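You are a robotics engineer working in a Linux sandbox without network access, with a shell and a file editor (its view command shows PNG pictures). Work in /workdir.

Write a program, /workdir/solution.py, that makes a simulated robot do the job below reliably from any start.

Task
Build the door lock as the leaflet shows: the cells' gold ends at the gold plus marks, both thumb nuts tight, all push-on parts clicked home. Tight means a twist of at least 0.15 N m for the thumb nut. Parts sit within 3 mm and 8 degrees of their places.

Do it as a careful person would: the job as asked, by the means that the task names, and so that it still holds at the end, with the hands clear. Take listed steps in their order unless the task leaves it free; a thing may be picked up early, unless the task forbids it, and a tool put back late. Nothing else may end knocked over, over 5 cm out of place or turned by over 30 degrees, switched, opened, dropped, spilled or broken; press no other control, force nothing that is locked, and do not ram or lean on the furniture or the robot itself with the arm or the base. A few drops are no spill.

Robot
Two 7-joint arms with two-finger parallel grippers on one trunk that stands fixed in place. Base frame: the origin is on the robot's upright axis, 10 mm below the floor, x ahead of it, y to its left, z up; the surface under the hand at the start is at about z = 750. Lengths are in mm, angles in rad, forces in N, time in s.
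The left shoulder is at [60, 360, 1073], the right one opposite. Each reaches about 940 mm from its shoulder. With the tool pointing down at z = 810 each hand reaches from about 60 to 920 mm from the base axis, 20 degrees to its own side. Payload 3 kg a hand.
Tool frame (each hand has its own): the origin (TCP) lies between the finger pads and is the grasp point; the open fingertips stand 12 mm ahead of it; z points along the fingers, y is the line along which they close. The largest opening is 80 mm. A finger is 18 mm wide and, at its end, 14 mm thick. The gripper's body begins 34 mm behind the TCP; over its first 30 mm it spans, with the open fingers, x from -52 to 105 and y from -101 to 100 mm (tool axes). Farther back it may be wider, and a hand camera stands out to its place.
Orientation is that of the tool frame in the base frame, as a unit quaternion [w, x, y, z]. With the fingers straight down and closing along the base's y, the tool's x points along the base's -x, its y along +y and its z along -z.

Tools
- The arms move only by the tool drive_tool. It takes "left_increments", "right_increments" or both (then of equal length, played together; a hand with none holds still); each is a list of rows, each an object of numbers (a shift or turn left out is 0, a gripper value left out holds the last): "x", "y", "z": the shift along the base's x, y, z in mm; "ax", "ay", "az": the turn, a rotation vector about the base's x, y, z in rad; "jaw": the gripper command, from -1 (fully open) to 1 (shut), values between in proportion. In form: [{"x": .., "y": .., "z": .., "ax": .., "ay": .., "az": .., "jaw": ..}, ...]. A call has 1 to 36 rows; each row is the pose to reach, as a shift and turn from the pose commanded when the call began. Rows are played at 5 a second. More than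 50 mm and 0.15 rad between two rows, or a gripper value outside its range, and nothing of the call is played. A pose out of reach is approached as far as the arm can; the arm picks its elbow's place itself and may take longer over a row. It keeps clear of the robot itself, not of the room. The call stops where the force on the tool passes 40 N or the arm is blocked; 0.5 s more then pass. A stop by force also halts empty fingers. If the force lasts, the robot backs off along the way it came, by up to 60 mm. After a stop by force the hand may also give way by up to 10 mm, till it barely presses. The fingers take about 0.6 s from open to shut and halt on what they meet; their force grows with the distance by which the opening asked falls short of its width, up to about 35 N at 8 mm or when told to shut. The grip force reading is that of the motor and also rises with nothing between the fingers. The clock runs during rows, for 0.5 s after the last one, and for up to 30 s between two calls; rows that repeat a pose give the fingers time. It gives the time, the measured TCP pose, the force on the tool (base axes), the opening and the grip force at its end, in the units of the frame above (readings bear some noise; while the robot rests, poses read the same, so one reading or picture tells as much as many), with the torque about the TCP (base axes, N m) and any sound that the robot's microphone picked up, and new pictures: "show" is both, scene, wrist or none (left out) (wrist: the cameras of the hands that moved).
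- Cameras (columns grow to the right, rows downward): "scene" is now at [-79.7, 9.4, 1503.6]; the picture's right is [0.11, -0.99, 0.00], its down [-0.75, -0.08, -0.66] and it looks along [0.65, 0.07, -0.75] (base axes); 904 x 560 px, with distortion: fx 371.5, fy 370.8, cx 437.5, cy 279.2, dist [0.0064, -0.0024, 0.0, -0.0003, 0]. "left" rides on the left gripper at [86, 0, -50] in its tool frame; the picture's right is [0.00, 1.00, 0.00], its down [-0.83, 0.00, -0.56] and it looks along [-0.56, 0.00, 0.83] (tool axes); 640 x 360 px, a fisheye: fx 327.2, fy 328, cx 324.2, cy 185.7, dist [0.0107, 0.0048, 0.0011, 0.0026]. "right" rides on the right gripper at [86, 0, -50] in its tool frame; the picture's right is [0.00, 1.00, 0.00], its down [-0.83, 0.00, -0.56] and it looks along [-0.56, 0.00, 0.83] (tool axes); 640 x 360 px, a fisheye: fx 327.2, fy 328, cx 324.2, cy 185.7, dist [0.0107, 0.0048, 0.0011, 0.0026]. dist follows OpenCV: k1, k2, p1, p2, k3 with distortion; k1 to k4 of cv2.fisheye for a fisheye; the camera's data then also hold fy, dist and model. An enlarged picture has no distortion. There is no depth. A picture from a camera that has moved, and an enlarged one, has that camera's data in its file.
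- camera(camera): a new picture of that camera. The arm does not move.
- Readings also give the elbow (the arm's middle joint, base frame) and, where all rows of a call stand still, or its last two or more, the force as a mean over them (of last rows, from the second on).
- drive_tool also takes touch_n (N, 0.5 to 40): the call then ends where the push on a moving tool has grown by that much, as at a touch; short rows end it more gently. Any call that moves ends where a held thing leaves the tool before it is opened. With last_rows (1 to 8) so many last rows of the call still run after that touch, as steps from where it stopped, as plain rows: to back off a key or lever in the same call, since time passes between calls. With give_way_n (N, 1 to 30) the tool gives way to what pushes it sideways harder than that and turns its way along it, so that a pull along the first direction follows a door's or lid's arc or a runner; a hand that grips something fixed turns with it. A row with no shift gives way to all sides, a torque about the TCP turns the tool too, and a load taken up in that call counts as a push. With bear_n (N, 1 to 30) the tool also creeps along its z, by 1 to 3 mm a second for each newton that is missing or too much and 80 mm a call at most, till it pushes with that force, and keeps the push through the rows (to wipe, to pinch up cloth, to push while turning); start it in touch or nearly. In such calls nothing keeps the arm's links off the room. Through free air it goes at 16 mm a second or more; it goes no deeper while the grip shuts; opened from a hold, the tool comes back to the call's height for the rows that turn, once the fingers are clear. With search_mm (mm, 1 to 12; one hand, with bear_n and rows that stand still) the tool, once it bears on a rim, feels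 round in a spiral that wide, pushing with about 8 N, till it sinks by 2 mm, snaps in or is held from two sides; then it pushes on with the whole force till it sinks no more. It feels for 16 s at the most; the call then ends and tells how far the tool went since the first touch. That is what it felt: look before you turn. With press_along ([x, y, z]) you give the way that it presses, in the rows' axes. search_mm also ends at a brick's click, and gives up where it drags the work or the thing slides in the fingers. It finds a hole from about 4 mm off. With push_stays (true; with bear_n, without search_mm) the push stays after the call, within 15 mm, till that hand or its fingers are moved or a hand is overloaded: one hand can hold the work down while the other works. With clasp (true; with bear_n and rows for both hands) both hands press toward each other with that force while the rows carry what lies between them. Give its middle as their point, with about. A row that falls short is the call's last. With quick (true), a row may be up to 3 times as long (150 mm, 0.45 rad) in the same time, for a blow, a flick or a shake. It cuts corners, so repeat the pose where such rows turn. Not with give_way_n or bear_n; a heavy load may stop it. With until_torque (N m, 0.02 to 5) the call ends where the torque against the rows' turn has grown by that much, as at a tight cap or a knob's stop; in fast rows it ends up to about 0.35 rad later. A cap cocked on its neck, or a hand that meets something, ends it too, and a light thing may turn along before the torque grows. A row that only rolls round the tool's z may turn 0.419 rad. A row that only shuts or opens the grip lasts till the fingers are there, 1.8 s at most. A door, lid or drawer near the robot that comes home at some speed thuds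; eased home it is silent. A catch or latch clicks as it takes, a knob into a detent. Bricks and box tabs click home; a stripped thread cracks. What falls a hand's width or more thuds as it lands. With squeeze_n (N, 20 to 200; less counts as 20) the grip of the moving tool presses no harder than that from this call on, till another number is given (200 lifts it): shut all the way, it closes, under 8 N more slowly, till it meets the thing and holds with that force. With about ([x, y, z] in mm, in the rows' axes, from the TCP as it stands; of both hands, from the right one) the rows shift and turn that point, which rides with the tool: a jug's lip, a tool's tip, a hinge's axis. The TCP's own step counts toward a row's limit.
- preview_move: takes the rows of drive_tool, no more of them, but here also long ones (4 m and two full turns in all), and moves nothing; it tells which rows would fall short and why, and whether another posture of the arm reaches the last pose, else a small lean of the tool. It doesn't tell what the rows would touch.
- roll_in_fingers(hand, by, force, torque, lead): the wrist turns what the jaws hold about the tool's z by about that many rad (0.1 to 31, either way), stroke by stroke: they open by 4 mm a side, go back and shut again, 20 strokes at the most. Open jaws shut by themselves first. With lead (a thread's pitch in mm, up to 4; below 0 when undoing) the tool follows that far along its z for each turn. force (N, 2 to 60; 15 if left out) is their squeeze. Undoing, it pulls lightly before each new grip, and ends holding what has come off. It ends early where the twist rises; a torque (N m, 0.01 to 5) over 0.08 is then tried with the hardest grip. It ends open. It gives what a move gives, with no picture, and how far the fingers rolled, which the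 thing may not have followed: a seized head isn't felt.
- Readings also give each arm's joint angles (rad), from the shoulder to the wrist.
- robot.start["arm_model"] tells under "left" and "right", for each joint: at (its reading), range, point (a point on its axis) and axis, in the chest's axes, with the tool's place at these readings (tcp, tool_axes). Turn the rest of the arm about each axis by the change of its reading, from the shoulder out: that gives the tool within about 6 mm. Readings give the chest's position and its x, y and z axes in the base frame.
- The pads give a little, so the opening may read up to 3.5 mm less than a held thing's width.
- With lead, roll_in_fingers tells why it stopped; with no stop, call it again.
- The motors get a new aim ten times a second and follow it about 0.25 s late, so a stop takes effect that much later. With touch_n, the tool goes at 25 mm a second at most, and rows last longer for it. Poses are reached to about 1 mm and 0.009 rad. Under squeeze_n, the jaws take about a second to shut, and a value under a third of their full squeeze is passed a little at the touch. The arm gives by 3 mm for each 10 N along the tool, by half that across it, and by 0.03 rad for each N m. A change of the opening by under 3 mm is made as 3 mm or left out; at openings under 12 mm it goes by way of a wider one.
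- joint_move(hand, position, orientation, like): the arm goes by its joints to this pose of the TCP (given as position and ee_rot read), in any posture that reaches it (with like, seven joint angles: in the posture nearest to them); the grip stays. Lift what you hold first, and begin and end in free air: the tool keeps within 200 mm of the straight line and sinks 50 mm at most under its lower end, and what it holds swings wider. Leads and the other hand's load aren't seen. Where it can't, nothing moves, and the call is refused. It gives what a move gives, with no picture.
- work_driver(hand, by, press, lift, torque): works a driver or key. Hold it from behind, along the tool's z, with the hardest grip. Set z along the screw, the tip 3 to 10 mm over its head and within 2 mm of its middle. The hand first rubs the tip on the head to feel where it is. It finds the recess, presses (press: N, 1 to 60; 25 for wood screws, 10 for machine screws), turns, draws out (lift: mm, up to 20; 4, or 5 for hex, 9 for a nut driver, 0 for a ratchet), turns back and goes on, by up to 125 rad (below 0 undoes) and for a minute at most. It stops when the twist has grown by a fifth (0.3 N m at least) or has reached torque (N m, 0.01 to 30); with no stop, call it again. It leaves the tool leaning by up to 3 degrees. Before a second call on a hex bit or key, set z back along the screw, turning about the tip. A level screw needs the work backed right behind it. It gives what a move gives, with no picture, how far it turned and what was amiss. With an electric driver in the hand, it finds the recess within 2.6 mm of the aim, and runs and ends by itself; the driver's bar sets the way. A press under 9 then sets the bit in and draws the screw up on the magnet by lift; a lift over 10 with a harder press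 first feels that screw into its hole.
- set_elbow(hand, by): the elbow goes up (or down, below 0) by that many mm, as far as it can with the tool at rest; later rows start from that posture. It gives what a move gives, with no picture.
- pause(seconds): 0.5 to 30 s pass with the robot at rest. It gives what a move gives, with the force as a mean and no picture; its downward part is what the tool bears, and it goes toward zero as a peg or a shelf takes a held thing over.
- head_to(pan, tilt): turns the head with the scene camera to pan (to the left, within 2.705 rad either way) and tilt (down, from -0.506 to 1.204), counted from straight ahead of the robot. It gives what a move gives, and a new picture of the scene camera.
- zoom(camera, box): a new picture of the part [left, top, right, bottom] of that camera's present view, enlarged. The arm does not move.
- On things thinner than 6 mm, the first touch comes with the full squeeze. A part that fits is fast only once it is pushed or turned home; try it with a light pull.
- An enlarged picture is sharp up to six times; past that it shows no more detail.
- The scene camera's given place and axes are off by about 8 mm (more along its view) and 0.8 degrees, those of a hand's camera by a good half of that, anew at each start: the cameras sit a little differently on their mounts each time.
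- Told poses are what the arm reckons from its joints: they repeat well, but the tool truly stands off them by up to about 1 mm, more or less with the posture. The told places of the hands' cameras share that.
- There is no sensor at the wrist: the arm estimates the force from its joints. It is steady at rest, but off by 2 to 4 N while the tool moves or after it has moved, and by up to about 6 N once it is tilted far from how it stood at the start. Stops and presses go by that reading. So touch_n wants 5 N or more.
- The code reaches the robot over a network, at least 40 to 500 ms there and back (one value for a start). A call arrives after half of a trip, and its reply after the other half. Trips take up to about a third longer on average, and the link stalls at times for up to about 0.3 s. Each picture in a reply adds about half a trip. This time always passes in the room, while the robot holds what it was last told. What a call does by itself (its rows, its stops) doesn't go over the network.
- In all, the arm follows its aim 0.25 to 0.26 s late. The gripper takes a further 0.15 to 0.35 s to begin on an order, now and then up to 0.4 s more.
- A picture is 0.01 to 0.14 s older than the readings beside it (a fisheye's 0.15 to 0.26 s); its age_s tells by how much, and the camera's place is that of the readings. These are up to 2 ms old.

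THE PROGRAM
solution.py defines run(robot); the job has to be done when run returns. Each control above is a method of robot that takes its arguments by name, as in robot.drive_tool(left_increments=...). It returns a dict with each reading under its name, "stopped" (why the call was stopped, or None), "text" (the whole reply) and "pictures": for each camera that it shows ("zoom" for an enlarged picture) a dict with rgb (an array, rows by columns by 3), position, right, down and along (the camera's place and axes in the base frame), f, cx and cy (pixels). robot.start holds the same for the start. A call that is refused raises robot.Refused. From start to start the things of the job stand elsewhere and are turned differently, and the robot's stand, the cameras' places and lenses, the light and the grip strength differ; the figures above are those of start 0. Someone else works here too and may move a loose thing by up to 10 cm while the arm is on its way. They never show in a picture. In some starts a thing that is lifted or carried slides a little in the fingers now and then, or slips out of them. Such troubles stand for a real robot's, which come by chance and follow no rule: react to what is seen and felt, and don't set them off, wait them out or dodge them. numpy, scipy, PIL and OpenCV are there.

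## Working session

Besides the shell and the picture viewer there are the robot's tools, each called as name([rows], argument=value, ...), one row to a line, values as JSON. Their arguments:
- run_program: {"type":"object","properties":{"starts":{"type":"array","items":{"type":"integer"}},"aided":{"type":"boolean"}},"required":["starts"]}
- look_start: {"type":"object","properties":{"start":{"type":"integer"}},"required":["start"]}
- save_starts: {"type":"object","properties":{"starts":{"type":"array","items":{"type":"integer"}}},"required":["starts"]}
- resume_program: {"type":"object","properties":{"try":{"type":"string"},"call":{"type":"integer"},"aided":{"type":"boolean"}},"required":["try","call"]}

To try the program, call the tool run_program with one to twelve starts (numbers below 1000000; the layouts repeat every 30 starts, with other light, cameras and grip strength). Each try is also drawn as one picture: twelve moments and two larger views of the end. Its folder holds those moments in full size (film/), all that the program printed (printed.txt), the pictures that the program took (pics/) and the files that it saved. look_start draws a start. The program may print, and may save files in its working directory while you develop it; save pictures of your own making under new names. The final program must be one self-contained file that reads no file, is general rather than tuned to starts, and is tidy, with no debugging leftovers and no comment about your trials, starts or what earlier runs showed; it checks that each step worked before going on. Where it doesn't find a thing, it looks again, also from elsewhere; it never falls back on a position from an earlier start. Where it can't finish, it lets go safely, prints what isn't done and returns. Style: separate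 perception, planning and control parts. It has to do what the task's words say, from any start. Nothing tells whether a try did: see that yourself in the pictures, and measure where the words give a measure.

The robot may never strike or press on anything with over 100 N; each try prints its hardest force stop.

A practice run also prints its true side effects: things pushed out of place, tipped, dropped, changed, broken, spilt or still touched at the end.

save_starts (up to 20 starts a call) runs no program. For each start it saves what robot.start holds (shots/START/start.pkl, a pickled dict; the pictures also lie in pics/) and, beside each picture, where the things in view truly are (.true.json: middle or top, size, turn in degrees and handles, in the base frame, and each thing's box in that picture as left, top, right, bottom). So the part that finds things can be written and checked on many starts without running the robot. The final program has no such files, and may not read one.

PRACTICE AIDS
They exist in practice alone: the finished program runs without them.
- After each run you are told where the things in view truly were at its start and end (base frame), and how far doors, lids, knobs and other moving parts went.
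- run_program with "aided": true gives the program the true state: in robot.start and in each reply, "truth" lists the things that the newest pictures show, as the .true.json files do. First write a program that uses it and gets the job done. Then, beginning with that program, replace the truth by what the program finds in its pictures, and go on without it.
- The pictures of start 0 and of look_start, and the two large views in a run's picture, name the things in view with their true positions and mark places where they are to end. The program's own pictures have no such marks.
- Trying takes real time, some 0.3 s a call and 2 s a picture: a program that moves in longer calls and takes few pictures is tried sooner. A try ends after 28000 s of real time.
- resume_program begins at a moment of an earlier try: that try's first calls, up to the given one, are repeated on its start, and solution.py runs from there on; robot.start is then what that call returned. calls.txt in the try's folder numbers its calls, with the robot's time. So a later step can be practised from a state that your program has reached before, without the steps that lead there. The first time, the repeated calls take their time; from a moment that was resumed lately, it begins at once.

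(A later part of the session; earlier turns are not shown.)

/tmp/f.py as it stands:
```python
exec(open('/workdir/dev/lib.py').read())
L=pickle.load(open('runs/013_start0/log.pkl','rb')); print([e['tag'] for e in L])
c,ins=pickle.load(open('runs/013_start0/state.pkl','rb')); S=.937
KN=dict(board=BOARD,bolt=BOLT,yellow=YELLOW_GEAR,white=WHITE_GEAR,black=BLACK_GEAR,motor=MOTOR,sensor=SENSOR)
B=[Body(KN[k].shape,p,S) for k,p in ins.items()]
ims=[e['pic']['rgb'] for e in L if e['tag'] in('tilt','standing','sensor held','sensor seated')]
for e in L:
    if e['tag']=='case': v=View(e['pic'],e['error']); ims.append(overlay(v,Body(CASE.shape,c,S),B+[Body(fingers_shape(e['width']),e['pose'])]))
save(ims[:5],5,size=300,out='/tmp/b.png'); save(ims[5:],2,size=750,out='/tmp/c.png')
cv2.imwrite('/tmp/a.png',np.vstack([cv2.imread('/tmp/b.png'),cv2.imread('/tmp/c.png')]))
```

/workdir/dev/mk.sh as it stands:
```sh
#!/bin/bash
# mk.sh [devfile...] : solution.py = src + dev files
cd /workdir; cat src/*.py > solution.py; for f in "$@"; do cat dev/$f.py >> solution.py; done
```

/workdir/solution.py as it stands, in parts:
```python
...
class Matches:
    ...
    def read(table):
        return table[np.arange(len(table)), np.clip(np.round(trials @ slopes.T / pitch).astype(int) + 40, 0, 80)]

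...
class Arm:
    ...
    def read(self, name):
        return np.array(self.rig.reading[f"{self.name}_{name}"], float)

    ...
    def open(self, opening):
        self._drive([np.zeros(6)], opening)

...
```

```bash
cd /workdir && cat src/m_control.py dev/trace.py
```

```text
# =====================================================================================
# Control
# =====================================================================================

class Setback(Exception):
    """A step did not go as planned; the job looks again and takes it up anew."""


class Rig:
    """The robot, with its latest readings and a count of the snaps that it has heard."""

    def __init__(self, robot):
        self.robot, self.reading, self.snaps = robot, robot.start, 0

    def move(self, control, **arguments):
        try:
            self.reading = getattr(self.robot, control)(**arguments)
        except self.robot.Refused as refusal:
            raise Setback(f"a move was refused: {refusal}")
        sounds = [line for line in self.reading["text"].splitlines() if line.startswith("heard")]
        self.snaps += any("snap" in line or "click" in line for line in sounds)
        return self.reading

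    def zoom(self, camera, box):
        return self.robot.zoom(camera=camera, box=[float(edge) for edge in box])["pictures"]["zoom"]


class Head:
    def __init__(self, rig):
        self.rig, self.camera = rig, Camera()

    def look(self, pan, tilt):
        """A view of the whole table, joined from enlarged pictures."""
        lens = self.rig.move("head_to", pan=pan, tilt=tilt)["pictures"]["scene"]
        columns = lens["cx"] + lens["f"] * np.linspace(-0.94, 0.94, 5)
        rows = lens["cy"] + lens["f"] * np.linspace(-0.27, 0.33, 3)
        boxes = [(left - 3, top - 2, right + 3, bottom + 2)
                 for left, right in zip(columns, columns[1:]) for top, bottom in zip(rows, rows[1:])]
        return View(stitch([self.rig.zoom("scene", box) for box in boxes]), self.camera)


class Arm:
    """One arm with its gripper and its camera."""
    STIFFNESS = 2.7         # N for each mm by which the aim lies below what the tool presses on
    SIDE_GIVE = 0.15        # mm by which the arm gives to a side force of 1 N

    def __init__(self, rig, name):
        self.rig, self.name = rig, name
        side = 1 if name == "left" else -1
        self.reach, self.camera = Reach(side), Camera()
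        self.rest = tool_pose((420, 500 * side, 1120), 0.0)
        self.aim = self.pose        # the pose last commanded, from which rows count
        self.lens = rig.reading["pictures"][name]
        self.mount = inverse(self.pose) @ View(self.lens, self.camera).told

    def read(self, name):
        return np.array(self.rig.reading[f"{self.name}_{name}"], float)

    @property
    def pose(self):
        return pose(self.read("position"), Rotation.from_quat(np.roll(self.read("ee_rot"), -1)).as_matrix())

    @property
    def width(self):
        return float(self.read("width"))

    @property
    def fingers(self):
        return Body(fingers_shape(self.width), self.pose)

    def look(self, points, margin=10):
        """An enlarged view round the points."""
        local = apply(inverse(nudged(self.pose @ self.mount, self.camera.mount_error)), points)
        angle = np.arctan2(np.linalg.norm(local[:, :2], axis=1), local[:, 2])
        pixels = (self.lens["cx"], self.lens["cy"]) + self.lens["f"] * angle[:, None] * unit(local[:, :2])
        size = np.array(self.lens["rgb"].shape[1::-1])
        low, high = np.clip(pixels.min(axis=0), 0, size), np.clip(pixels.max(axis=0), 0, size)
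        half = np.clip((high - low) / 2 + margin, 50, (230, size[1] / 2 - 1))
        middle = np.clip((low + high) / 2, half, size - half)
        return View(self.rig.zoom(self.name, np.r_[middle - half, middle + half]), self.camera, [self.fingers])

    def _drive(self, changes, opening=None, **guards):
        """Plays shifts and turns from the aim. Returns why the arm stopped short, or None."""
        jaw = {} if opening is None else {"jaw": float(np.clip(1 - opening / 40, -1, 1))}
        rows = [dict(zip(("x", "y", "z", "ax", "ay", "az"), change.tolist()), **jaw) for change in changes]
        stopped = self.rig.move("drive_tool", **{f"{self.name}_increments": rows}, **guards)["stopped"]
        last = changes[-1]
        self.aim = self.pose if stopped else pose(self.aim[:3, 3] + last[:3], turn(last[3:]) @ self.aim[:3, :3])
        return stopped

    def follow(self, poses, opening=None, **guards):
        for first in range(0, len(poses), 21):
            changes = [np.r_[target[:3, 3] - self.aim[:3, 3], turn_vector(target @ inverse(self.aim))]
                       for target in poses[first:first + 21]]
            if stopped := self._drive(changes, opening, **guards):
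                return stopped

    def glide(self, *targets, opening=None, step=40.0, **guards):
        """Moves through free air by way of the targets, and checks the arrival."""
        for _ in range(3):
            legs = [self.reach.path(start, end, step) for start, end in zip((self.aim, *targets), targets)]
            poses = [point for leg in legs for point in leg + leg[-1:]]
            if stopped := self.follow(poses or [self.aim], opening, **guards):
                raise Setback(f"the {self.name} arm was stopped: {stopped}")
            miss = offset(self.aim, self.pose)
            if norm(miss[:3]) < 1.5 and norm(miss[3:]) < 0.02:
                return
            self.aim, targets = self.pose, targets[-1:]
        raise Setback(f"the {self.name} arm fell short of its aim")

    def rise(self, height, step=20.0):
        self.glide(shifted(self.aim, Z * height), step=step)

    def open(self, opening):
        self._drive([np.zeros(6)], opening)

    def shut(self):
        self.open(0)
        return self.width

    def lower(self, depth):
        """Goes down slowly till it touches something. Returns whether it did."""
        return bool(self.follow([shifted(self.aim, -Z * step) for step in np.arange(1, depth + 1)], touch_n=7))

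    def press(self, force):
        """Presses down harder by steps, giving way to the side, till the force is reached or something snaps."""
        at_rest, snaps = self.read("ft_force"), self.rig.snaps
        for _ in range(9):
            push = self.read("ft_force") - at_rest
            if self.rig.snaps > snaps or push[2] > force - 1.5:
                break
            step = np.r_[self.SIDE_GIVE * push[:2], -min(3, (force - push[2]) / self.STIFFNESS)]
            if self.follow([shifted(self.aim, step)]):
                break

    def ease(self):
        """Takes the push off."""
        self.follow([self.pose])

    def roll(self, angle, rise=0.0):
        """Turns the hand about the upright through the TCP."""
        shares = np.linspace(0, 1, int(abs(angle) / 0.39) + 2)[1:]
        if stopped := self._drive([np.r_[Z * rise, Z * angle] * share for share in shares]):
            raise Setback(f"the {self.name} arm was stopped: {stopped}")



# ---- dev tracing (not part of the final program) ----
import pickle, sys, time, os, traceback
np.set_printoptions(precision=2, suppress=True, linewidth=200)
_T = dict(n=0, job=None, t0=time.time(), k=0); _log = open('trace.txt', 'w', buffering=1); os.makedirs('fits', exist_ok=True); os.makedirs('state', exist_ok=True)
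_print = print
def log(*a): _print(f"#{_T['n']} {_T['job'].rig.reading['clock']:.0f}s", *a, file=_log)
def print(*a):
    log(*a)
    if not str(a[0]).startswith('  '): _print(f"#{_T['n']}", *a)
_KN = {k.name: k for k in list(globals().values()) if isinstance(k, Kind)}
_KN.update({k.name: k for k in LYING})
def _name(shape): return next((k.name for k in _KN.values() if k.shape is shape), 'lock' if isinstance(shape, Group) else '?')
class _Robot:
    def __init__(s, r): s.r, s.start, s.Refused = r, r.start, r.Refused
    def __getattr__(s, name):
        def f(**a):
            out = getattr(s.r, name)(**a); _T['n'] += 1
            ex = [l for l in out['text'].split('\n') if l.startswith(('heard', 'stopped')) and 'changed by as much' not in l]
            if ex: log('   !', name, ' | '.join(ex)[:250])
            if 'truth' in out: _T['truth'] = out['truth']
            return out
        return f
_fit = fit_body
def _keep(tag, views, body, out, spreads, frame):
    j = _T['job']; f = f"fits/{_T['n']:04d}_{tag}.pkl"
    V = [(dict(v.picture, rgb=cv2.imencode('.jpg', v.rgb, [1, 93])[1]), v.camera.mount_error, v.camera.white.copy(), [(_name(b.shape), b.pose, b.scale, b.shape.boxes[2][1] * 2 if _name(b.shape) == '?' else 0) for b in v.blockers]) for v in views]
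    pickle.dump(dict(views=V, name=_name(body.shape), start=body.pose, end=out.pose, scale=body.scale, spreads=spreads, frame=frame, filled={j.scene.seats.index(s): y for s, y in j.scene.filled.items()}), open(f, 'wb'))
def fit_body(views, body, spreads, frame=None):
    out, share = _fit(views, body, spreads, frame); fr = sys._getframe(1)
    if fr.f_code.co_name == '<genexpr>': fr = fr.f_back
    if fr.f_code.co_qualname.startswith('Job.'):
        F = pose(body.position, body.pose[:3, :3]) if frame is None else frame; d = offset(F, out.pose @ inverse(body.pose) @ F)
        log('    ', fr.f_code.co_name, _name(body.shape), d[:3].round(1), (d[3:] * 1e3).round().astype(int), 'sup', round(share, 2)); _keep(fr.f_code.co_name, views, body, out, spreads, frame)
    return out, share
_spot = spot
def spot(view, kind, guesses, radius, *a, **k):
    p = _spot(view, kind, guesses, radius, *a, **k)
    if sys._getframe(1).f_code.co_qualname.startswith('Job.'):
        d = offset(guesses[0].pose, p.body.pose); log('     spot', kind.name, d[:3].round(1), round(d[5] * 1e3), 'sup', round(p.support, 2), 'col', round(p.colour, 2)); _keep('spot', [view], guesses[0], p.body, None, None)
    return p
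def _wrap(cls, name, before=None, after=None):
    f = getattr(cls, name)
    def g(self, *a, **k):
        s = before(self, *a) if before else None
        r = f(self, *a, **k)
        if after: after(self, s, r, *a)
        return r
    setattr(cls, name, g)
def _state(j, seat):
    s = j.scene; log('==', j.scene.seats.index(seat), seat.kind.name, f"real {time.time() - _T['t0']:.0f}")
    pickle.dump(dict(seat=s.seats.index(seat), level=s.level, scale=s.scale, lock=s.lock.body.pose, filled={s.seats.index(k): y for k, y in s.filled.items()}, snapped=[s.seats.index(k) for k in j.snapped],
        parts=[(p.kind.name, p.body.pose) for p in [s.lock] + s.loose], boxes=[(b.shape.boxes, b.pose) for b in s.leaflet + s.clutter], rim=s.table_rim, n=_T['n'],
        head=(j.head.camera.mount_error, j.head.camera.white), reading={k: v for k, v in j.rig.reading.items() if k != 'pictures'},
        arms={a.name: (a.camera.mount_error, a.camera.white, a.aim, a.mount, dict(a.lens, rgb=a.lens['rgb'].shape)) for a in j.arms.values()}), open(f"state/{_T['n']}.pkl", 'wb'))
_wrap(Job, 'install', _state)
_wrap(Job, 'carry_out', lambda j, m: log('  move', m.part.kind.name, j.arms[m.reach].name, m.part.body.position.round(), '->', 'seat' if m.seat else m.goal[:3, 3].round(), 'lean', round(norm(lean_of(m.grip.pose)), 2), 'cost', round(m.cost, 1)))
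_wrap(Job, 'take', None, lambda j, s, r, m: log('     took', r, 'width', round(j.arms[m.reach].width - m.grip.width, 1)))
_wrap(Job, 'sink', lambda j, arm, seat, home, *a: _T.update(home=home), lambda j, s, r, arm, seat, home, *a: log('     sunk', seat.kind.name, r, (arm.pose - home)[:3, 3].round(1)))
_wrap(Job, 'survey', None, lambda j, s, r: log('  survey', len(j.scene.loose), 'of', len(j.scene.seats) - len(j.scene.filled), 'lock', round(j.scene.lock.merit, 2), [(p.kind.name, round(float(p.merit), 2)) for p in j.scene.loose if p.merit < 1.3]))
_wrap(Job, 'get_ready', None, lambda j, s, r: log('  ready', len(j.scene.loose), round(j.scene.level, 1), round(j.scene.scale, 3), [s.place[3] > 0 for s in j.scene.seats if s.kind is CELL], [(p.kind.name, round(float(p.merit), 2)) for p in j.scene.loose if p.merit < 1.3]))
def _home(): return next((f.f_locals['home'] for f in (sys._getframe(3),) if 'home' in f.f_locals), None)
def _touch(tag):
    def after(a, s, r, *args):
        h = _home(); log('      ', tag, round(float(args[0]), 1), r, (a.pose - (s if h is None else h))[:3, 3].round(1), a.read('ft_force'))
    return after
_wrap(Arm, 'lower', lambda a, d: a.aim, _touch('lower')); _wrap(Arm, 'press', lambda a, d: a.aim, _touch('press'))
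def _restore(robot):
    D = pickle.load(open(open('/workdir/dev/resume.txt').read().strip(), 'rb'))
    robot.start = dict(D['reading'], pictures={n: dict(v[4], rgb=np.zeros(v[4]['rgb'], np.uint8)) for n, v in D['arms'].items()})
    j = _T['job'] = Job(robot); s = j.scene; _T['n'] = D['n']
    for a in j.arms.values(): a.camera.mount_error, a.camera.white, a.aim, a.mount = D['arms'][a.name][:4]
    j.head.camera.mount_error, j.head.camera.white = D['head']
    s.level, s.scale, s.table_rim, s.seats = D['level'], D['scale'], D['rim'], leaflet_seats([1, -1, 1, -1])
    P = [Part(_KN[n], Body(_KN[n].shape, p, s.scale)) for n, p in D['parts']]; s.lock, s.loose = P[0], P[1:]
    B = [Body(Shape().box(*b[0], show=''), p) for b, p in D['boxes']]; s.leaflet, s.clutter = B[:1], B[1:]
    for k, y in D['filled'].items(): s.fill(s.seats[k], y)
    j.snapped = {s.seats[k] for k in D['snapped']}; j.get_ready = lambda: None; inst = j.install
    j.install = lambda seat: None if s.seats.index(seat) < D['seat'] else inst(seat)
    return j
def run(robot):
    robot = _Robot(robot)
    j = _T['job'] = _restore(robot) if robot.start.get('clock', 1) > 0 else Job(robot)
    if 'STOP' in globals():
        inst = j.install; j.install = lambda seat: inst(seat) if j.scene.seats.index(seat) < STOP else None
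    try: j.run()
    except Exception: log(traceback.format_exc()); _print(traceback.format_exc()[-400:])
    log('end real', round(time.time() - _T['t0']))
```

```bash
cd /workdir && cat src/p_job.py
```

```text
# =====================================================================================
# Job
# =====================================================================================

@dataclass
class Load:
    """A part in an arm's fingers."""
    arm: Arm
    part: Part
    hold: np.ndarray        # the part's pose in the tool's frame
    width: float

    @property
    def body(self):
        return self.part.body.at(self.arm.pose @ self.hold)

    @property
    def is_held(self):
        return self.arm.width > 0.6 * self.width

    def tool_for(self, goal):
        return goal @ inverse(self.hold)


class Job:
    ATTEMPTS = 7
    FIRM_PUSH = 32.0
    HEAD_AIMS = ((0, 0.8), (0.15, 0.76), (-0.15, 0.84))

    def __init__(self, robot):
        self.rig, self.scene = Rig(robot), Scene()
        self.head = Head(self.rig)
        self.arms = {arm.reach: arm for arm in (Arm(self.rig, "left"), Arm(self.rig, "right"))}
        self.load = None
        self.snapped = set()
        self.surveys = 0

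    @property
    def planner(self):
        return Planner(self.scene, list(self.arms))

    def run(self):
        undone = ["the whole job"]
        if self.persist("finding the case", self.get_ready):
            undone = [seat.kind.name for seat in self.scene.seats]
            for seat in self.scene.seats:
                if not self.persist(f"fitting the {seat.kind.name}", partial(self.install, seat)):
                    break
                undone.pop(0)
        self.persist("clearing the hands", self.withdraw, looking=False)
        print("Not done: " + ", ".join(undone) if undone else "The door lock is built.")

    def persist(self, name, step, looking=True):
        """Tries a step until it works, with free hands and a new look at the table after each setback."""
        for attempt in range(self.ATTEMPTS):
            try:
                if attempt and looking and self.scene.seats:
                    self.survey()
                step()
                return True
            except Setback as setback:
                print(f"Setback in {name}: {setback}")
        return False

    # Looking

    def survey(self):
        self.withdraw()
        view = self.head.look(*self.HEAD_AIMS[self.surveys % len(self.HEAD_AIMS)])
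        self.surveys += 1
        if not self.scene.take_in(view):
            raise Setback("the case is not in sight")
        return view

    def get_ready(self):
        """Finds the case, learns from it the parts' size and how the cameras sit, and then finds the parts."""
        scene, overview = self.scene, self.survey()
        seen = scene.lock.body
        (first, views), (second, more_views) = (self.calibrate(arm, overview, seen) for arm in self.arms.values())
        if norm(first.position - second.position) > 5 or abs(first.scale - second.scale) > 0.015:
            raise Setback("the hands' cameras disagree about the case")
        case = Body(seen.shape, nudged(first.pose, offset(first.pose, second.pose) / 2), (first.scale + second.scale) / 2)
        self.head.camera.mount_error = fit_head_mount(overview, seen, case)
        scene.level, scene.scale = case.position[2], case.scale
        scene.seats = leaflet_seats(plus_ends(views + more_views, case))
        scene.take_in(View(overview.picture, self.head.camera))
        scene.lock.body = case

    def calibrate(self, arm, overview, seen):
        """Calibrates a hand's camera on its fingers and the case. Returns the case and the views of it."""
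        views = []
        for height in (220, 120):
            strain, tool = self.planner.viewpoint(arm.reach, seen.position, height)
            if strain < np.inf:
                self.travel(arm, tool, 80)
                views.append(arm.look(seen.corners, 5))
        on_case = [lock_on(view, seen, 40) for view in views]
        pads = [apply(arm.pose, list(product((-9, 9), (38 * side, 58 * side), (-6, 12)))) for side in (-1, 1)]
        on_fingers = [lock_on(View(arm.look(pad, 25).picture, arm.camera), arm.fingers, 14) for pad in pads]
        if not views or not all(on_case + on_fingers):
            raise Setback(f"the {arm.name} camera does not make out the case and the fingers")
        arm.camera.mount_error, case = fit_mount(on_fingers, arm.fingers, on_case, seen)
        views = [View(view.picture, arm.camera, view.blockers) for view in views]
        arm.camera.white *= grey_of(views[-1], case) / grey_of(overview, seen)
        return case, views

    def look_at(self, arm, part, margin=10):
        others = [other.body for other in [self.scene.lock] + self.scene.loose if other is not part]
        near = [body for body in others if norm(body.middle - part.body.middle) < body.radius + part.body.radius + 40]
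        return arm.look(part.body.corners, margin).behind(*near)

    def find_part(self, arm, part):
        """Makes sure that the part is about where it was seen, and notes where exactly. Returns the view."""
        view = self.look_at(arm, part, 35)
        seen = spot(view, part.kind, [part.body], 12)
        if seen.support < 0.45 or seen.merit < 1.0:
            raise Setback(f"the {part.kind.name} is not where it was")
        part.body = seen.body
        return view

    def find_lock(self, arm, point, *blockers):
        """Notes where exactly the lock is, by its edges round the point."""
        lock = self.scene.lock.body
        edges = lock.to_world(lock.shape.edges[:, :3])
        view = arm.look(edges[np.linalg.norm((edges - point)[:, :2], axis=1) < 85]).behind(*blockers)
        frame = pose(point)
        guesses = [lock.at(nudged(frame, np.r_[0, 0, 0, Z * yaw]) @ inverse(frame) @ lock.pose) for yaw in np.arange(-5, 6) * 0.02]
        best = search_level(view, guesses, 10)[0][1]
        body, share = max((fit_body([view], guess, (1.5, 1.5, 0.7, 0.003, 0.003, 0.015), frame) for guess in (lock, best)),
                          key=lambda fit: fit[1])
        if share < 0.5:
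            raise Setback("the case is not where it was")
        self.scene.lock.body = body.at(flat_pose(*body.position, yaw_of(body.pose)))
        self.scene.lock.body.pose[:3, 3] += point - self.scene.lock.body.to_world(body.to_own(point))

    def tell_ends(self, part):
        """Looks at a lying part from the side to tell its foot from its top."""
        headings = yaw_of(part.body.pose) + np.array([-1.2, -1.6, -1.9, 1.2, 1.6, 1.9])
        (strain, tool), reach = min(((self.planner.viewpoint(reach, part.body.middle, 70, headings), reach)
                                     for reach in self.arms), key=lambda option: option[0][0])
        if strain < np.inf:
            self.travel(self.arms[reach], tool, 60)
            view = self.find_part(self.arms[reach], part)
            part.body = foot_first(view, part.body)

    # Moving

    def travel(self, arm, tool, opening=None):
        """Takes the empty hand to a pose, by a way above all things, after the other one has made room."""
        for other in self.arms.values():
            if other is not arm:
                self.park(other)
        arm.glide(*self.planner.route(arm.reach, arm.aim, tool, self.scene.level + 58), opening=opening)

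    def park(self, arm):
        if norm(offset(arm.aim, arm.rest)) > 0.1:
            arm.glide(*self.planner.route(arm.reach, arm.aim, arm.rest, self.scene.level + 80))

    def withdraw(self):
        """Puts down what is held and takes both hands away."""
        if self.load and self.load.is_held:
            self.put_aside()
        self.load = None
        for arm in self.arms.values():
            self.park(arm)

    def take(self, move):
        """Grips the move's part. Returns False if it lies so differently that the move has to be planned anew."""
        arm, part, grip = self.arms[move.reach], move.part, move.grip
        planned = part.body.pose
        self.travel(arm, shifted(planned @ grip.pose, Z * HOVER), grip.width + 2 * TAKING_GAP)
        above = self.find_part(arm, part)
        if abs(offset(planned, part.body.pose)[5]) > 0.25 or not arm.reach.allows(part.body.pose @ grip.pose):
            return False
        arm.glide(shifted(part.body.pose @ grip.pose, Z * 32), opening=grip.width + TAKING_GAP, step=12)
        arm.glide(part.body.pose @ grip.pose, step=5, touch_n=10)
        part.body, _ = fit_body([above, self.look_at(arm, part)], part.body, (2, 2, 2, 0.002, 0.002, 0.03))
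        if norm(offset(arm.aim, part.body.pose @ grip.pose)[:3]) > 1.0:
            arm.glide(part.body.pose @ grip.pose, step=2, touch_n=10)
        width = arm.shut()
        hold = inverse(arm.pose) @ part.body.pose
        hold[1, 3] -= (hold @ grip.pose)[1, 3]
        if not -4 < width - grip.width < 1.5:
            arm.open(grip.width + TAKING_GAP)
            raise Setback(f"the fingers did not close on the {part.kind.name} as they should")
        self.load = Load(arm, part, hold, width)
        self.see_load((1, 0.5, 0.3, 0.01, 0.015, 0.03))
        return True

    def see_load(self, spreads):
        """Notes how the load sits in the fingers. Returns how far its corners are from where they were thought to be."""
        load, before = self.load, self.load.body
        if not load.is_held:
            raise Setback(f"the {load.part.kind.name} slipped out of the fingers")
        body, share = fit_body([load.arm.look(before.corners)], before, spreads, load.arm.pose @ pose(Z * 7))
        load.hold = inverse(load.arm.pose) @ body.pose
        return np.linalg.norm(body.corners - before.corners, axis=1).mean()

    def carry(self, goal, least_height):
        """Carries the load to above the goal."""
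        arm, load, planner = self.load.arm, self.load, self.planner
        end = shifted(load.tool_for(goal), Z * least_height)
        floor = planner.carrying_floor(arm.reach, arm.aim, end, load.part)
        points = planner.route(arm.reach, arm.aim, end, floor, [load.part.body.at(load.hold).corners])
        arm.glide(points[0], step=15)
        arm.glide(*points[1:-1], step=30)

    def release(self):
        arm, self.load = self.load.arm, None
        arm.open(arm.width + LEAVING_GAP + 1)
        arm.rise(HOVER)

    def set_down(self, goal):
        """Sets the load down on the table, after making sure that nothing has been put there."""
        load = self.load
        self.carry(goal, 20)
        self.see_load((2, 0.3, 1, 0.01, 0.08, 0.02))
        gap = 4 + 0.05 * load.part.body.radius
        load.arm.glide(shifted(load.tool_for(goal), Z * gap), step=5, touch_n=8)
        load.arm.lower(gap + 3)
        part, body = load.part, load.body
        if part.kind.upright and tilt_of(body.pose) > np.pi / 4:
            part.kind, body = part.kind.upright, Body(part.kind.upright.shape, pose(body.middle), body.scale)
        part.body = body.at(flat_pose(*body.position[:2], self.scene.level, yaw_of(body.pose)))
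        self.release()

    def put_aside(self):
        load = self.load
        goal = self.planner.aside(load.arm.reach, load.part, load.body, Grip(inverse(load.hold), load.width))
        if goal is None:
            raise Setback(f"there is no place for the {load.part.kind.name}")
        self.set_down(goal)

    def carry_out(self, move):
        if self.take(move):
            self.insert(move) if move.seat else self.set_down(move.goal)

    # Building

    def install(self, seat):
        if move := self.planner.lock_move():
            self.carry_out(move)
        parts = sorted(self.scene.parts_for(seat), key=lambda part: -part.merit)
        for _ in range(6):
            if seat in self.scene.filled:
                return self.secure(seat)
            if not parts:
                raise Setback(f"no {seat.kind.name} is in sight")
            if parts[0].kind.upright:
                self.tell_ends(parts[0])
            move = self.planner.next_move(parts[0], seat)
            if move is None:
                break
            self.carry_out(move)
        raise Setback(f"no way was found to bring the {seat.kind.name} to its seat")

    def insert(self, move):
        """Sets the load into its seat, pressing it in where it resists."""
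        arm, seat, load, scene = self.load.arm, move.seat, self.load, self.scene
        turned = flat_pose(0, 0, 0, offset(seat.pose_in(scene.lock.body), move.goal)[5])
        entry, snaps = seat.entry * scene.scale, self.rig.snaps
        self.carry(move.goal, entry + 12)
        for _ in range(3):
            if self.see_load((1.5, 0.3, 0.3, 0.01, 0.04, 0.02)) > 1.5 + 0.02 * load.part.body.radius:
                raise Setback(f"the {seat.kind.name} slid in the fingers")
            self.find_lock(arm, move.goal[:3, 3], load.body)
            home = load.tool_for(seat.pose_in(scene.lock.body) @ turned)
            arm.glide(shifted(home, Z * (entry + 7)), shifted(home, Z * (entry + 2)), step=12)
            if self.sink(arm, seat, home, snaps):
                break
            arm.glide(shifted(arm.pose, Z * (entry + 10 + home[2, 3] - arm.pose[2, 3])), step=8)
        else:
            raise Setback(f"the {seat.kind.name} does not go into its seat")
        if self.rig.snaps > snaps:
            self.snapped.add(seat)
        scene.loose.remove(load.part)
        scene.fill(seat, offset(scene.lock.body.pose, seat.pose_in(scene.lock.body) @ turned)[5])
        self.release()

    def sink(self, arm, seat, home, snaps):
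        """Lowers the load toward its home. Returns whether it went in far enough to be let go."""
        def height():
            return arm.pose[2, 3] - home[2, 3]

        enough = {LOOSE: 1.5, SNAP: 1.5, TIGHT: 1.5 + seat.short, THREAD: 7.0 * self.scene.scale}[seat.fit]
        for force in {LOOSE: (8, 12), THREAD: (8, 12), TIGHT: (14, 24), SNAP: (self.FIRM_PUSH,)}[seat.fit]:
            arm.lower(height() + 3)
            if height() < enough and seat.fit != SNAP or self.rig.snaps > snaps:
                return True
            arm.press(force)
            arm.ease()
        return height() < enough or self.rig.snaps > snaps

    def secure(self, seat):
        if seat.fit == THREAD:
            self.tighten(seat)
        elif seat.fit != LOOSE and seat not in self.snapped:
            self.push_home(seat)
        self.inspect(seat)

    def visit(self, seat, opening):
        """Brings a hand above the seat, if none is there, and finds the lock. Returns the arm."""
        top = self.scene.seated(seat).to_world(Z * seat.kind.shape.corners[:, 2].max())
        arm = min(self.arms.values(), key=lambda arm: norm(arm.aim[:3, 3] - top))
        if norm(arm.aim[:3, 3] - top) > 2 * HOVER:
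            reach, tool = self.planner.pose_over(top)
            arm = self.arms[reach]
            self.travel(arm, shifted(tool, Z * HOVER), opening)
        self.find_lock(arm, top)
        return arm

    def push_home(self, seat):
        """Pushes a seated part down with the shut fingers, and feels whether it is level with its seat."""
        arm, snaps = self.visit(seat, 40), self.rig.snaps
        top = self.scene.seated(seat).to_world(Z * seat.kind.shape.corners[:, 2].max())
        home = tool_pose(top + Z * FINGERTIP, heading_of(arm.aim))
        arm.shut()
        arm.glide(shifted(home, Z * (seat.entry + 3)), step=12)
        arm.lower(seat.entry + 6)
        arm.press(self.FIRM_PUSH)
        arm.ease()
        height = arm.pose[2, 3] - home[2, 3]
        arm.rise(15, step=10)
        arm.glide(shifted(home, Z * 45), opening=40, step=15)
        if self.rig.snaps > snaps:
            self.snapped.add(seat)
        elif height > 1.5:
            raise Setback(f"the {seat.kind.name} stands {height:.1f} mm too high")

    def inspect(self, seat):
        arm = self.visit(seat, 40)
        expected = self.scene.seated(seat)
        view = arm.look(expected.corners, 15).behind(*self.scene.neighbours(seat))
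        body, share = fit_body([view], expected, (1.5, 1.5, 1.5, 0.04, 0.04, 0.04))
        miss = offset(expected.pose, body.pose)
        if Part(seat.kind, body, share, colour_match(view, seat.kind, body)).merit < 0.8:
            raise Setback(f"the {seat.kind.name} does not show in its seat")
        if norm(miss[:3]) > 2.8 or norm(miss[3:5]) > 0.12:
            raise Setback(f"the {seat.kind.name} sits askew")

    def tighten(self, seat):
        arm = self.visit(seat, 40)
        nut = self.scene.seated(seat)
        height = 5.5
        for stroke in range(15):
            nut = self.scene.seated(seat)
            grip = Z * (NUT.tips * nut.scale + FINGERTIP)
            start = arm.reach.twisted(nut.position + Z * height + grip, 2.3)
            if stroke == 0:
                arm.open(NUT.width * nut.scale + 10)
            arm.roll(2.3 - arm.reach.coordinates(arm.aim)[3])
            arm.glide(start, step=10)
            before = self.scene.lock.body.pose
            self.find_lock(arm, nut.position, nut.at(shifted(nut.pose, Z * height)))
            nut = self.scene.seated(seat)
            seen, share = fit_body([arm.look(nut.corners, 20)], nut.at(shifted(nut.pose, Z * height)), (0.3, 0.3, 1, .005, .005, .001))
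            height = seen.position[2] - nut.position[2]
            arm.glide(arm.reach.twisted(seen.position + grip, 2.3))
            log = [arm.read("moment")[2]]
            arm.shut()
            log.append(arm.read("moment")[2])
            pieces = 1 if height > 1.5 else 4
            for _ in range(pieces):
                arm.roll(-4.6 / pieces, -0.55 / pieces * (height > 0.5))
                log.append(arm.read("moment")[2])
            force = arm.read("ft_force")
            arm.open(NUT.width * nut.scale + 10)
            log.append(arm.read("moment")[2])
            print("   nut", stroke, round(height, 2), round(share, 2), (offset(before, self.scene.lock.body.pose) * (1, 1, 1, 1, 1, 1000))[[0, 1, 2, 5]].round(1), np.round(log, 2), force)
        arm.rise(HOVER)


def run(robot):
    Job(robot).run()
```

```bash
cd /workdir && dev/mk.sh trace && python -c "import ast;ast.parse(open('solution.py').read())"
```

```text
(no output)
```

run_program(starts=[0,1,2])

```text
start 0: the program ran to its end; ended at 1149 s after 830 calls; force stops 0; side effects: none; picture: runs/027_start0/film.png
truly, at the start (base frame, mm): door lock case middle [573.0, 105.0, 768.0], turned -66.0 degrees; steel deadbolt middle [707.0, 404.0, 759.0], turned 76.0 degrees; black spindle gear middle [807.0, 176.0, 767.0], turned 141.0 degrees; white drive gear middle [685.0, 266.0, 758.0], turned -77.0 degrees; yellow worm gear middle [790.0, 269.0, 758.0], turned -149.0 degrees; green circuit board middle [526.0, 430.0, 755.0], turned 6.0 degrees; gear cover middle [788.0, 0.0, 761.0], turned -114.0 degrees; penlight cell middle [678.0, -182.0, 760.0], turned -92.0 degrees; penlight cell middle [677.0, -214.0, 760.0], turned -92.0 degrees; penlight cell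 middle [676.0, -246.0, 760.0], turned -92.0 degrees; penlight cell middle [675.0, -278.0, 760.0], turned -92.0 degrees; small motor middle [514.0, 277.0, 757.0], turned -116.0 degrees; red heat sensor middle [747.0, 346.0, 755.0], turned -23.0 degrees; thumb nut middle [524.0, -30.0, 755.0], turned 90.0 degrees; thumb nut middle [404.0, -231.0, 755.0], turned -156.0 degrees; bronze knob middle [541.0, -398.0, 757.0], turned -139.0 degrees
truly, at the end (base frame, mm): door lock case middle [561.0, 111.0, 768.0], turned -69.0 degrees; steel deadbolt middle [567.0, 193.0, 763.0], turned -70.0 degrees; black spindle gear middle [540.0, 162.0, 772.0], turned 104.0 degrees; white drive gear middle [553.0, 130.0, 763.0], turned -102.0 degrees; yellow worm gear middle [542.0, 108.0, 763.0], turned 166.0 degrees; green circuit board middle [589.0, 134.0, 764.0], turned -69.0 degrees; gear cover middle [548.0, 149.0, 775.0], turned -70.0 degrees; penlight cell middle [554.0, 73.0, 761.0], turned -69.0 degrees; penlight cell middle [572.0, 26.0, 761.0], turned 111.0 degrees; penlight cell middle [566.0, 41.0, 761.0], turned -69.0 degrees; penlight cell middle [559.0, 57.0, 761.0], turned 111.0 degrees; small motor middle [519.0, 115.0, 762.0], turned -70.0 degrees; red heat sensor middle [503.0, 154.0, 763.0], turned -50.0 degrees; thumb nut middle [494.0, 176.0, 783.0], turned -101.0 degrees; thumb nut middle [570.0, 109.0, 783.0], turned 43.0 degrees; bronze knob middle [540.0, 162.0, 787.0], turned -86.0 degrees
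#673 Setback in fitting the cell: the cell sits askew
#830 The door lock is built.

start 1: the program ran to its end; ended at 537 s after 336 calls; force stops 1, the hardest at 40 N; side effects: none; picture: runs/027_start1/film.png
truly, at the start (base frame, mm): door lock case middle [714.0, -107.0, 755.0], turned -4.0 degrees; steel deadbolt middle [578.0, 33.0, 745.0], turned -177.0 degrees; black spindle gear middle [453.0, -82.0, 754.0], turned -76.0 degrees; white drive gear middle [792.0, 28.0, 745.0], turned 83.0 degrees; yellow worm gear middle [689.0, 357.0, 745.0], turned -34.0 degrees; green circuit board middle [736.0, 282.0, 742.0], turned -145.0 degrees; gear cover middle [850.0, 166.0, 748.0], turned 13.0 degrees; penlight cell middle [641.0, -210.0, 747.0], turned -91.0 degrees; penlight cell middle [641.0, -244.0, 747.0], turned -91.0 degrees; penlight cell middle [640.0, -278.0, 747.0], turned -91.0 degrees; penlight cell middle [640.0, -312.0, 747.0], turned -91.0 degrees; small motor middle [648.0, 130.0, 743.0], turned 139.0 degrees; red heat sensor middle [835.0, 280.0, 742.0], turned 62.0 degrees; thumb nut middle [499.0, -308.0, 742.0], turned 139.0 degrees; thumb nut middle [582.0, -433.0, 742.0], turned 121.0 degrees; bronze knob middle [583.0, -584.0, 744.0], turned -97.0 degrees
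truly, at the end (base frame, mm): door lock case middle [480.0, 160.0, 755.0], turned -4.0 degrees; steel deadbolt middle [406.0, 199.0, 750.0], turned -3.0 degrees; black spindle gear middle [425.0, 162.0, 759.0], turned -43.0 degrees; white drive gear middle [460.0, 160.0, 750.0], turned 78.0 degrees; yellow worm gear middle [476.0, 140.0, 750.0], turned -60.0 degrees; green circuit board middle [470.0, 195.0, 751.0], turned -4.0 degrees; gear cover middle [850.0, 166.0, 748.0], turned 13.0 degrees; penlight cell middle [641.0, -210.0, 747.0], turned -91.0 degrees; penlight cell middle [641.0, -244.0, 747.0], turned -91.0 degrees; penlight cell middle [640.0, -278.0, 747.0], turned -91.0 degrees; penlight cell middle [640.0, -312.0, 747.0], turned -91.0 degrees; small motor middle [520.0, 149.0, 754.0], turned -46.0 degrees; red heat sensor middle [416.0, 123.0, 749.0], turned -61.0 degrees; thumb nut middle [499.0, -308.0, 742.0], turned 139.0 degrees; thumb nut middle [582.0, -433.0, 742.0], turned 121.0 degrees; bronze knob middle [583.0, -584.0, 744.0], turned -97.0 degrees
#86 Setback in fitting the circuit board: the circuit board does not go into its seat
#280 Setback in fitting the motor: the left arm was stopped: stopped in row 14 (left hand): the held thing left the tool; the commanded pose is now the measured one
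#291 Setback in fitting the motor: no way was found to bring the motor to its seat
#300 Setback in fitting the motor: no motor is in sight
#309 Setback in fitting the motor: no motor is in sight
#318 Setback in fitting the motor: no way was found to bring the motor to its seat
#327 Setback in fitting the motor: no motor is in sight
#336 Setback in fitting the motor: no motor is in sight
#336 Not done: motor, gear cover, thumb nut, thumb nut, button, knob, relay, buzzer, cell, cell, cell, cell, battery cover

start 2: the program ran to its end; ended at 6 s after 4 calls; force stops 0; side effects: none; picture: runs/027_start2/film.png
truly, at the start (base frame, mm): door lock case middle [731.0, 100.0, 762.0], turned -84.0 degrees; steel deadbolt middle [570.0, 324.0, 752.0], turned 121.0 degrees; black spindle gear middle [861.0, 55.0, 761.0], turned 128.0 degrees; white drive gear middle [560.0, 165.0, 752.0], turned -130.0 degrees; yellow worm gear middle [828.0, 456.0, 752.0], turned 89.0 degrees; green circuit board middle [749.0, 541.0, 748.0], turned 16.0 degrees; gear cover middle [732.0, 363.0, 755.0], turned -106.0 degrees; penlight cell middle [644.0, -72.0, 753.0], turned -66.0 degrees; penlight cell middle [656.0, -101.0, 753.0], turned -66.0 degrees; penlight cell middle [669.0, -129.0, 753.0], turned -66.0 degrees; penlight cell middle [681.0, -158.0, 753.0], turned -66.0 degrees; small motor middle [530.0, 559.0, 750.0], turned 108.0 degrees; red heat sensor middle [561.0, 258.0, 748.0], turned 32.0 degrees; thumb nut middle [499.0, -63.0, 748.0], turned 137.0 degrees; thumb nut middle [560.0, -259.0, 748.0], turned 159.0 degrees; bronze knob middle [610.0, 55.0, 750.0], turned -79.0 degrees
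truly, at the end (base frame, mm): door lock case middle [731.0, 100.0, 762.0], turned -84.0 degrees; steel deadbolt middle [570.0, 324.0, 752.0], turned 121.0 degrees; black spindle gear middle [861.0, 55.0, 761.0], turned 128.0 degrees; white drive gear middle [560.0, 165.0, 752.0], turned -130.0 degrees; yellow worm gear middle [828.0, 456.0, 752.0], turned 89.0 degrees; green circuit board middle [749.0, 541.0, 748.0], turned 16.0 degrees; gear cover middle [732.0, 363.0, 755.0], turned -106.0 degrees; penlight cell middle [644.0, -72.0, 753.0], turned -66.0 degrees; penlight cell middle [656.0, -101.0, 753.0], turned -66.0 degrees; penlight cell middle [669.0, -129.0, 753.0], turned -66.0 degrees; penlight cell middle [681.0, -158.0, 753.0], turned -66.0 degrees; small motor middle [530.0, 559.0, 750.0], turned 108.0 degrees; red heat sensor middle [561.0, 258.0, 748.0], turned 32.0 degrees; thumb nut middle [499.0, -63.0, 748.0], turned 137.0 degrees; thumb nut middle [560.0, -259.0, 748.0], turned 159.0 degrees; bronze knob middle [610.0, 55.0, 750.0], turned -79.0 degrees
~~~~~~~~~~~~^^^^^^^^^^^^^^^^^^^^^^^^^^^^^^^^^^^^^^^^^^^^^^^^^^
  File "solution.py", line 1940, in f
    out = getattr(s.r, name)(**a); _T['n'] += 1
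           ~~~~~~~~~~~~^^
Refused: -4.385999999999967 is not a number from 0 to 904
```

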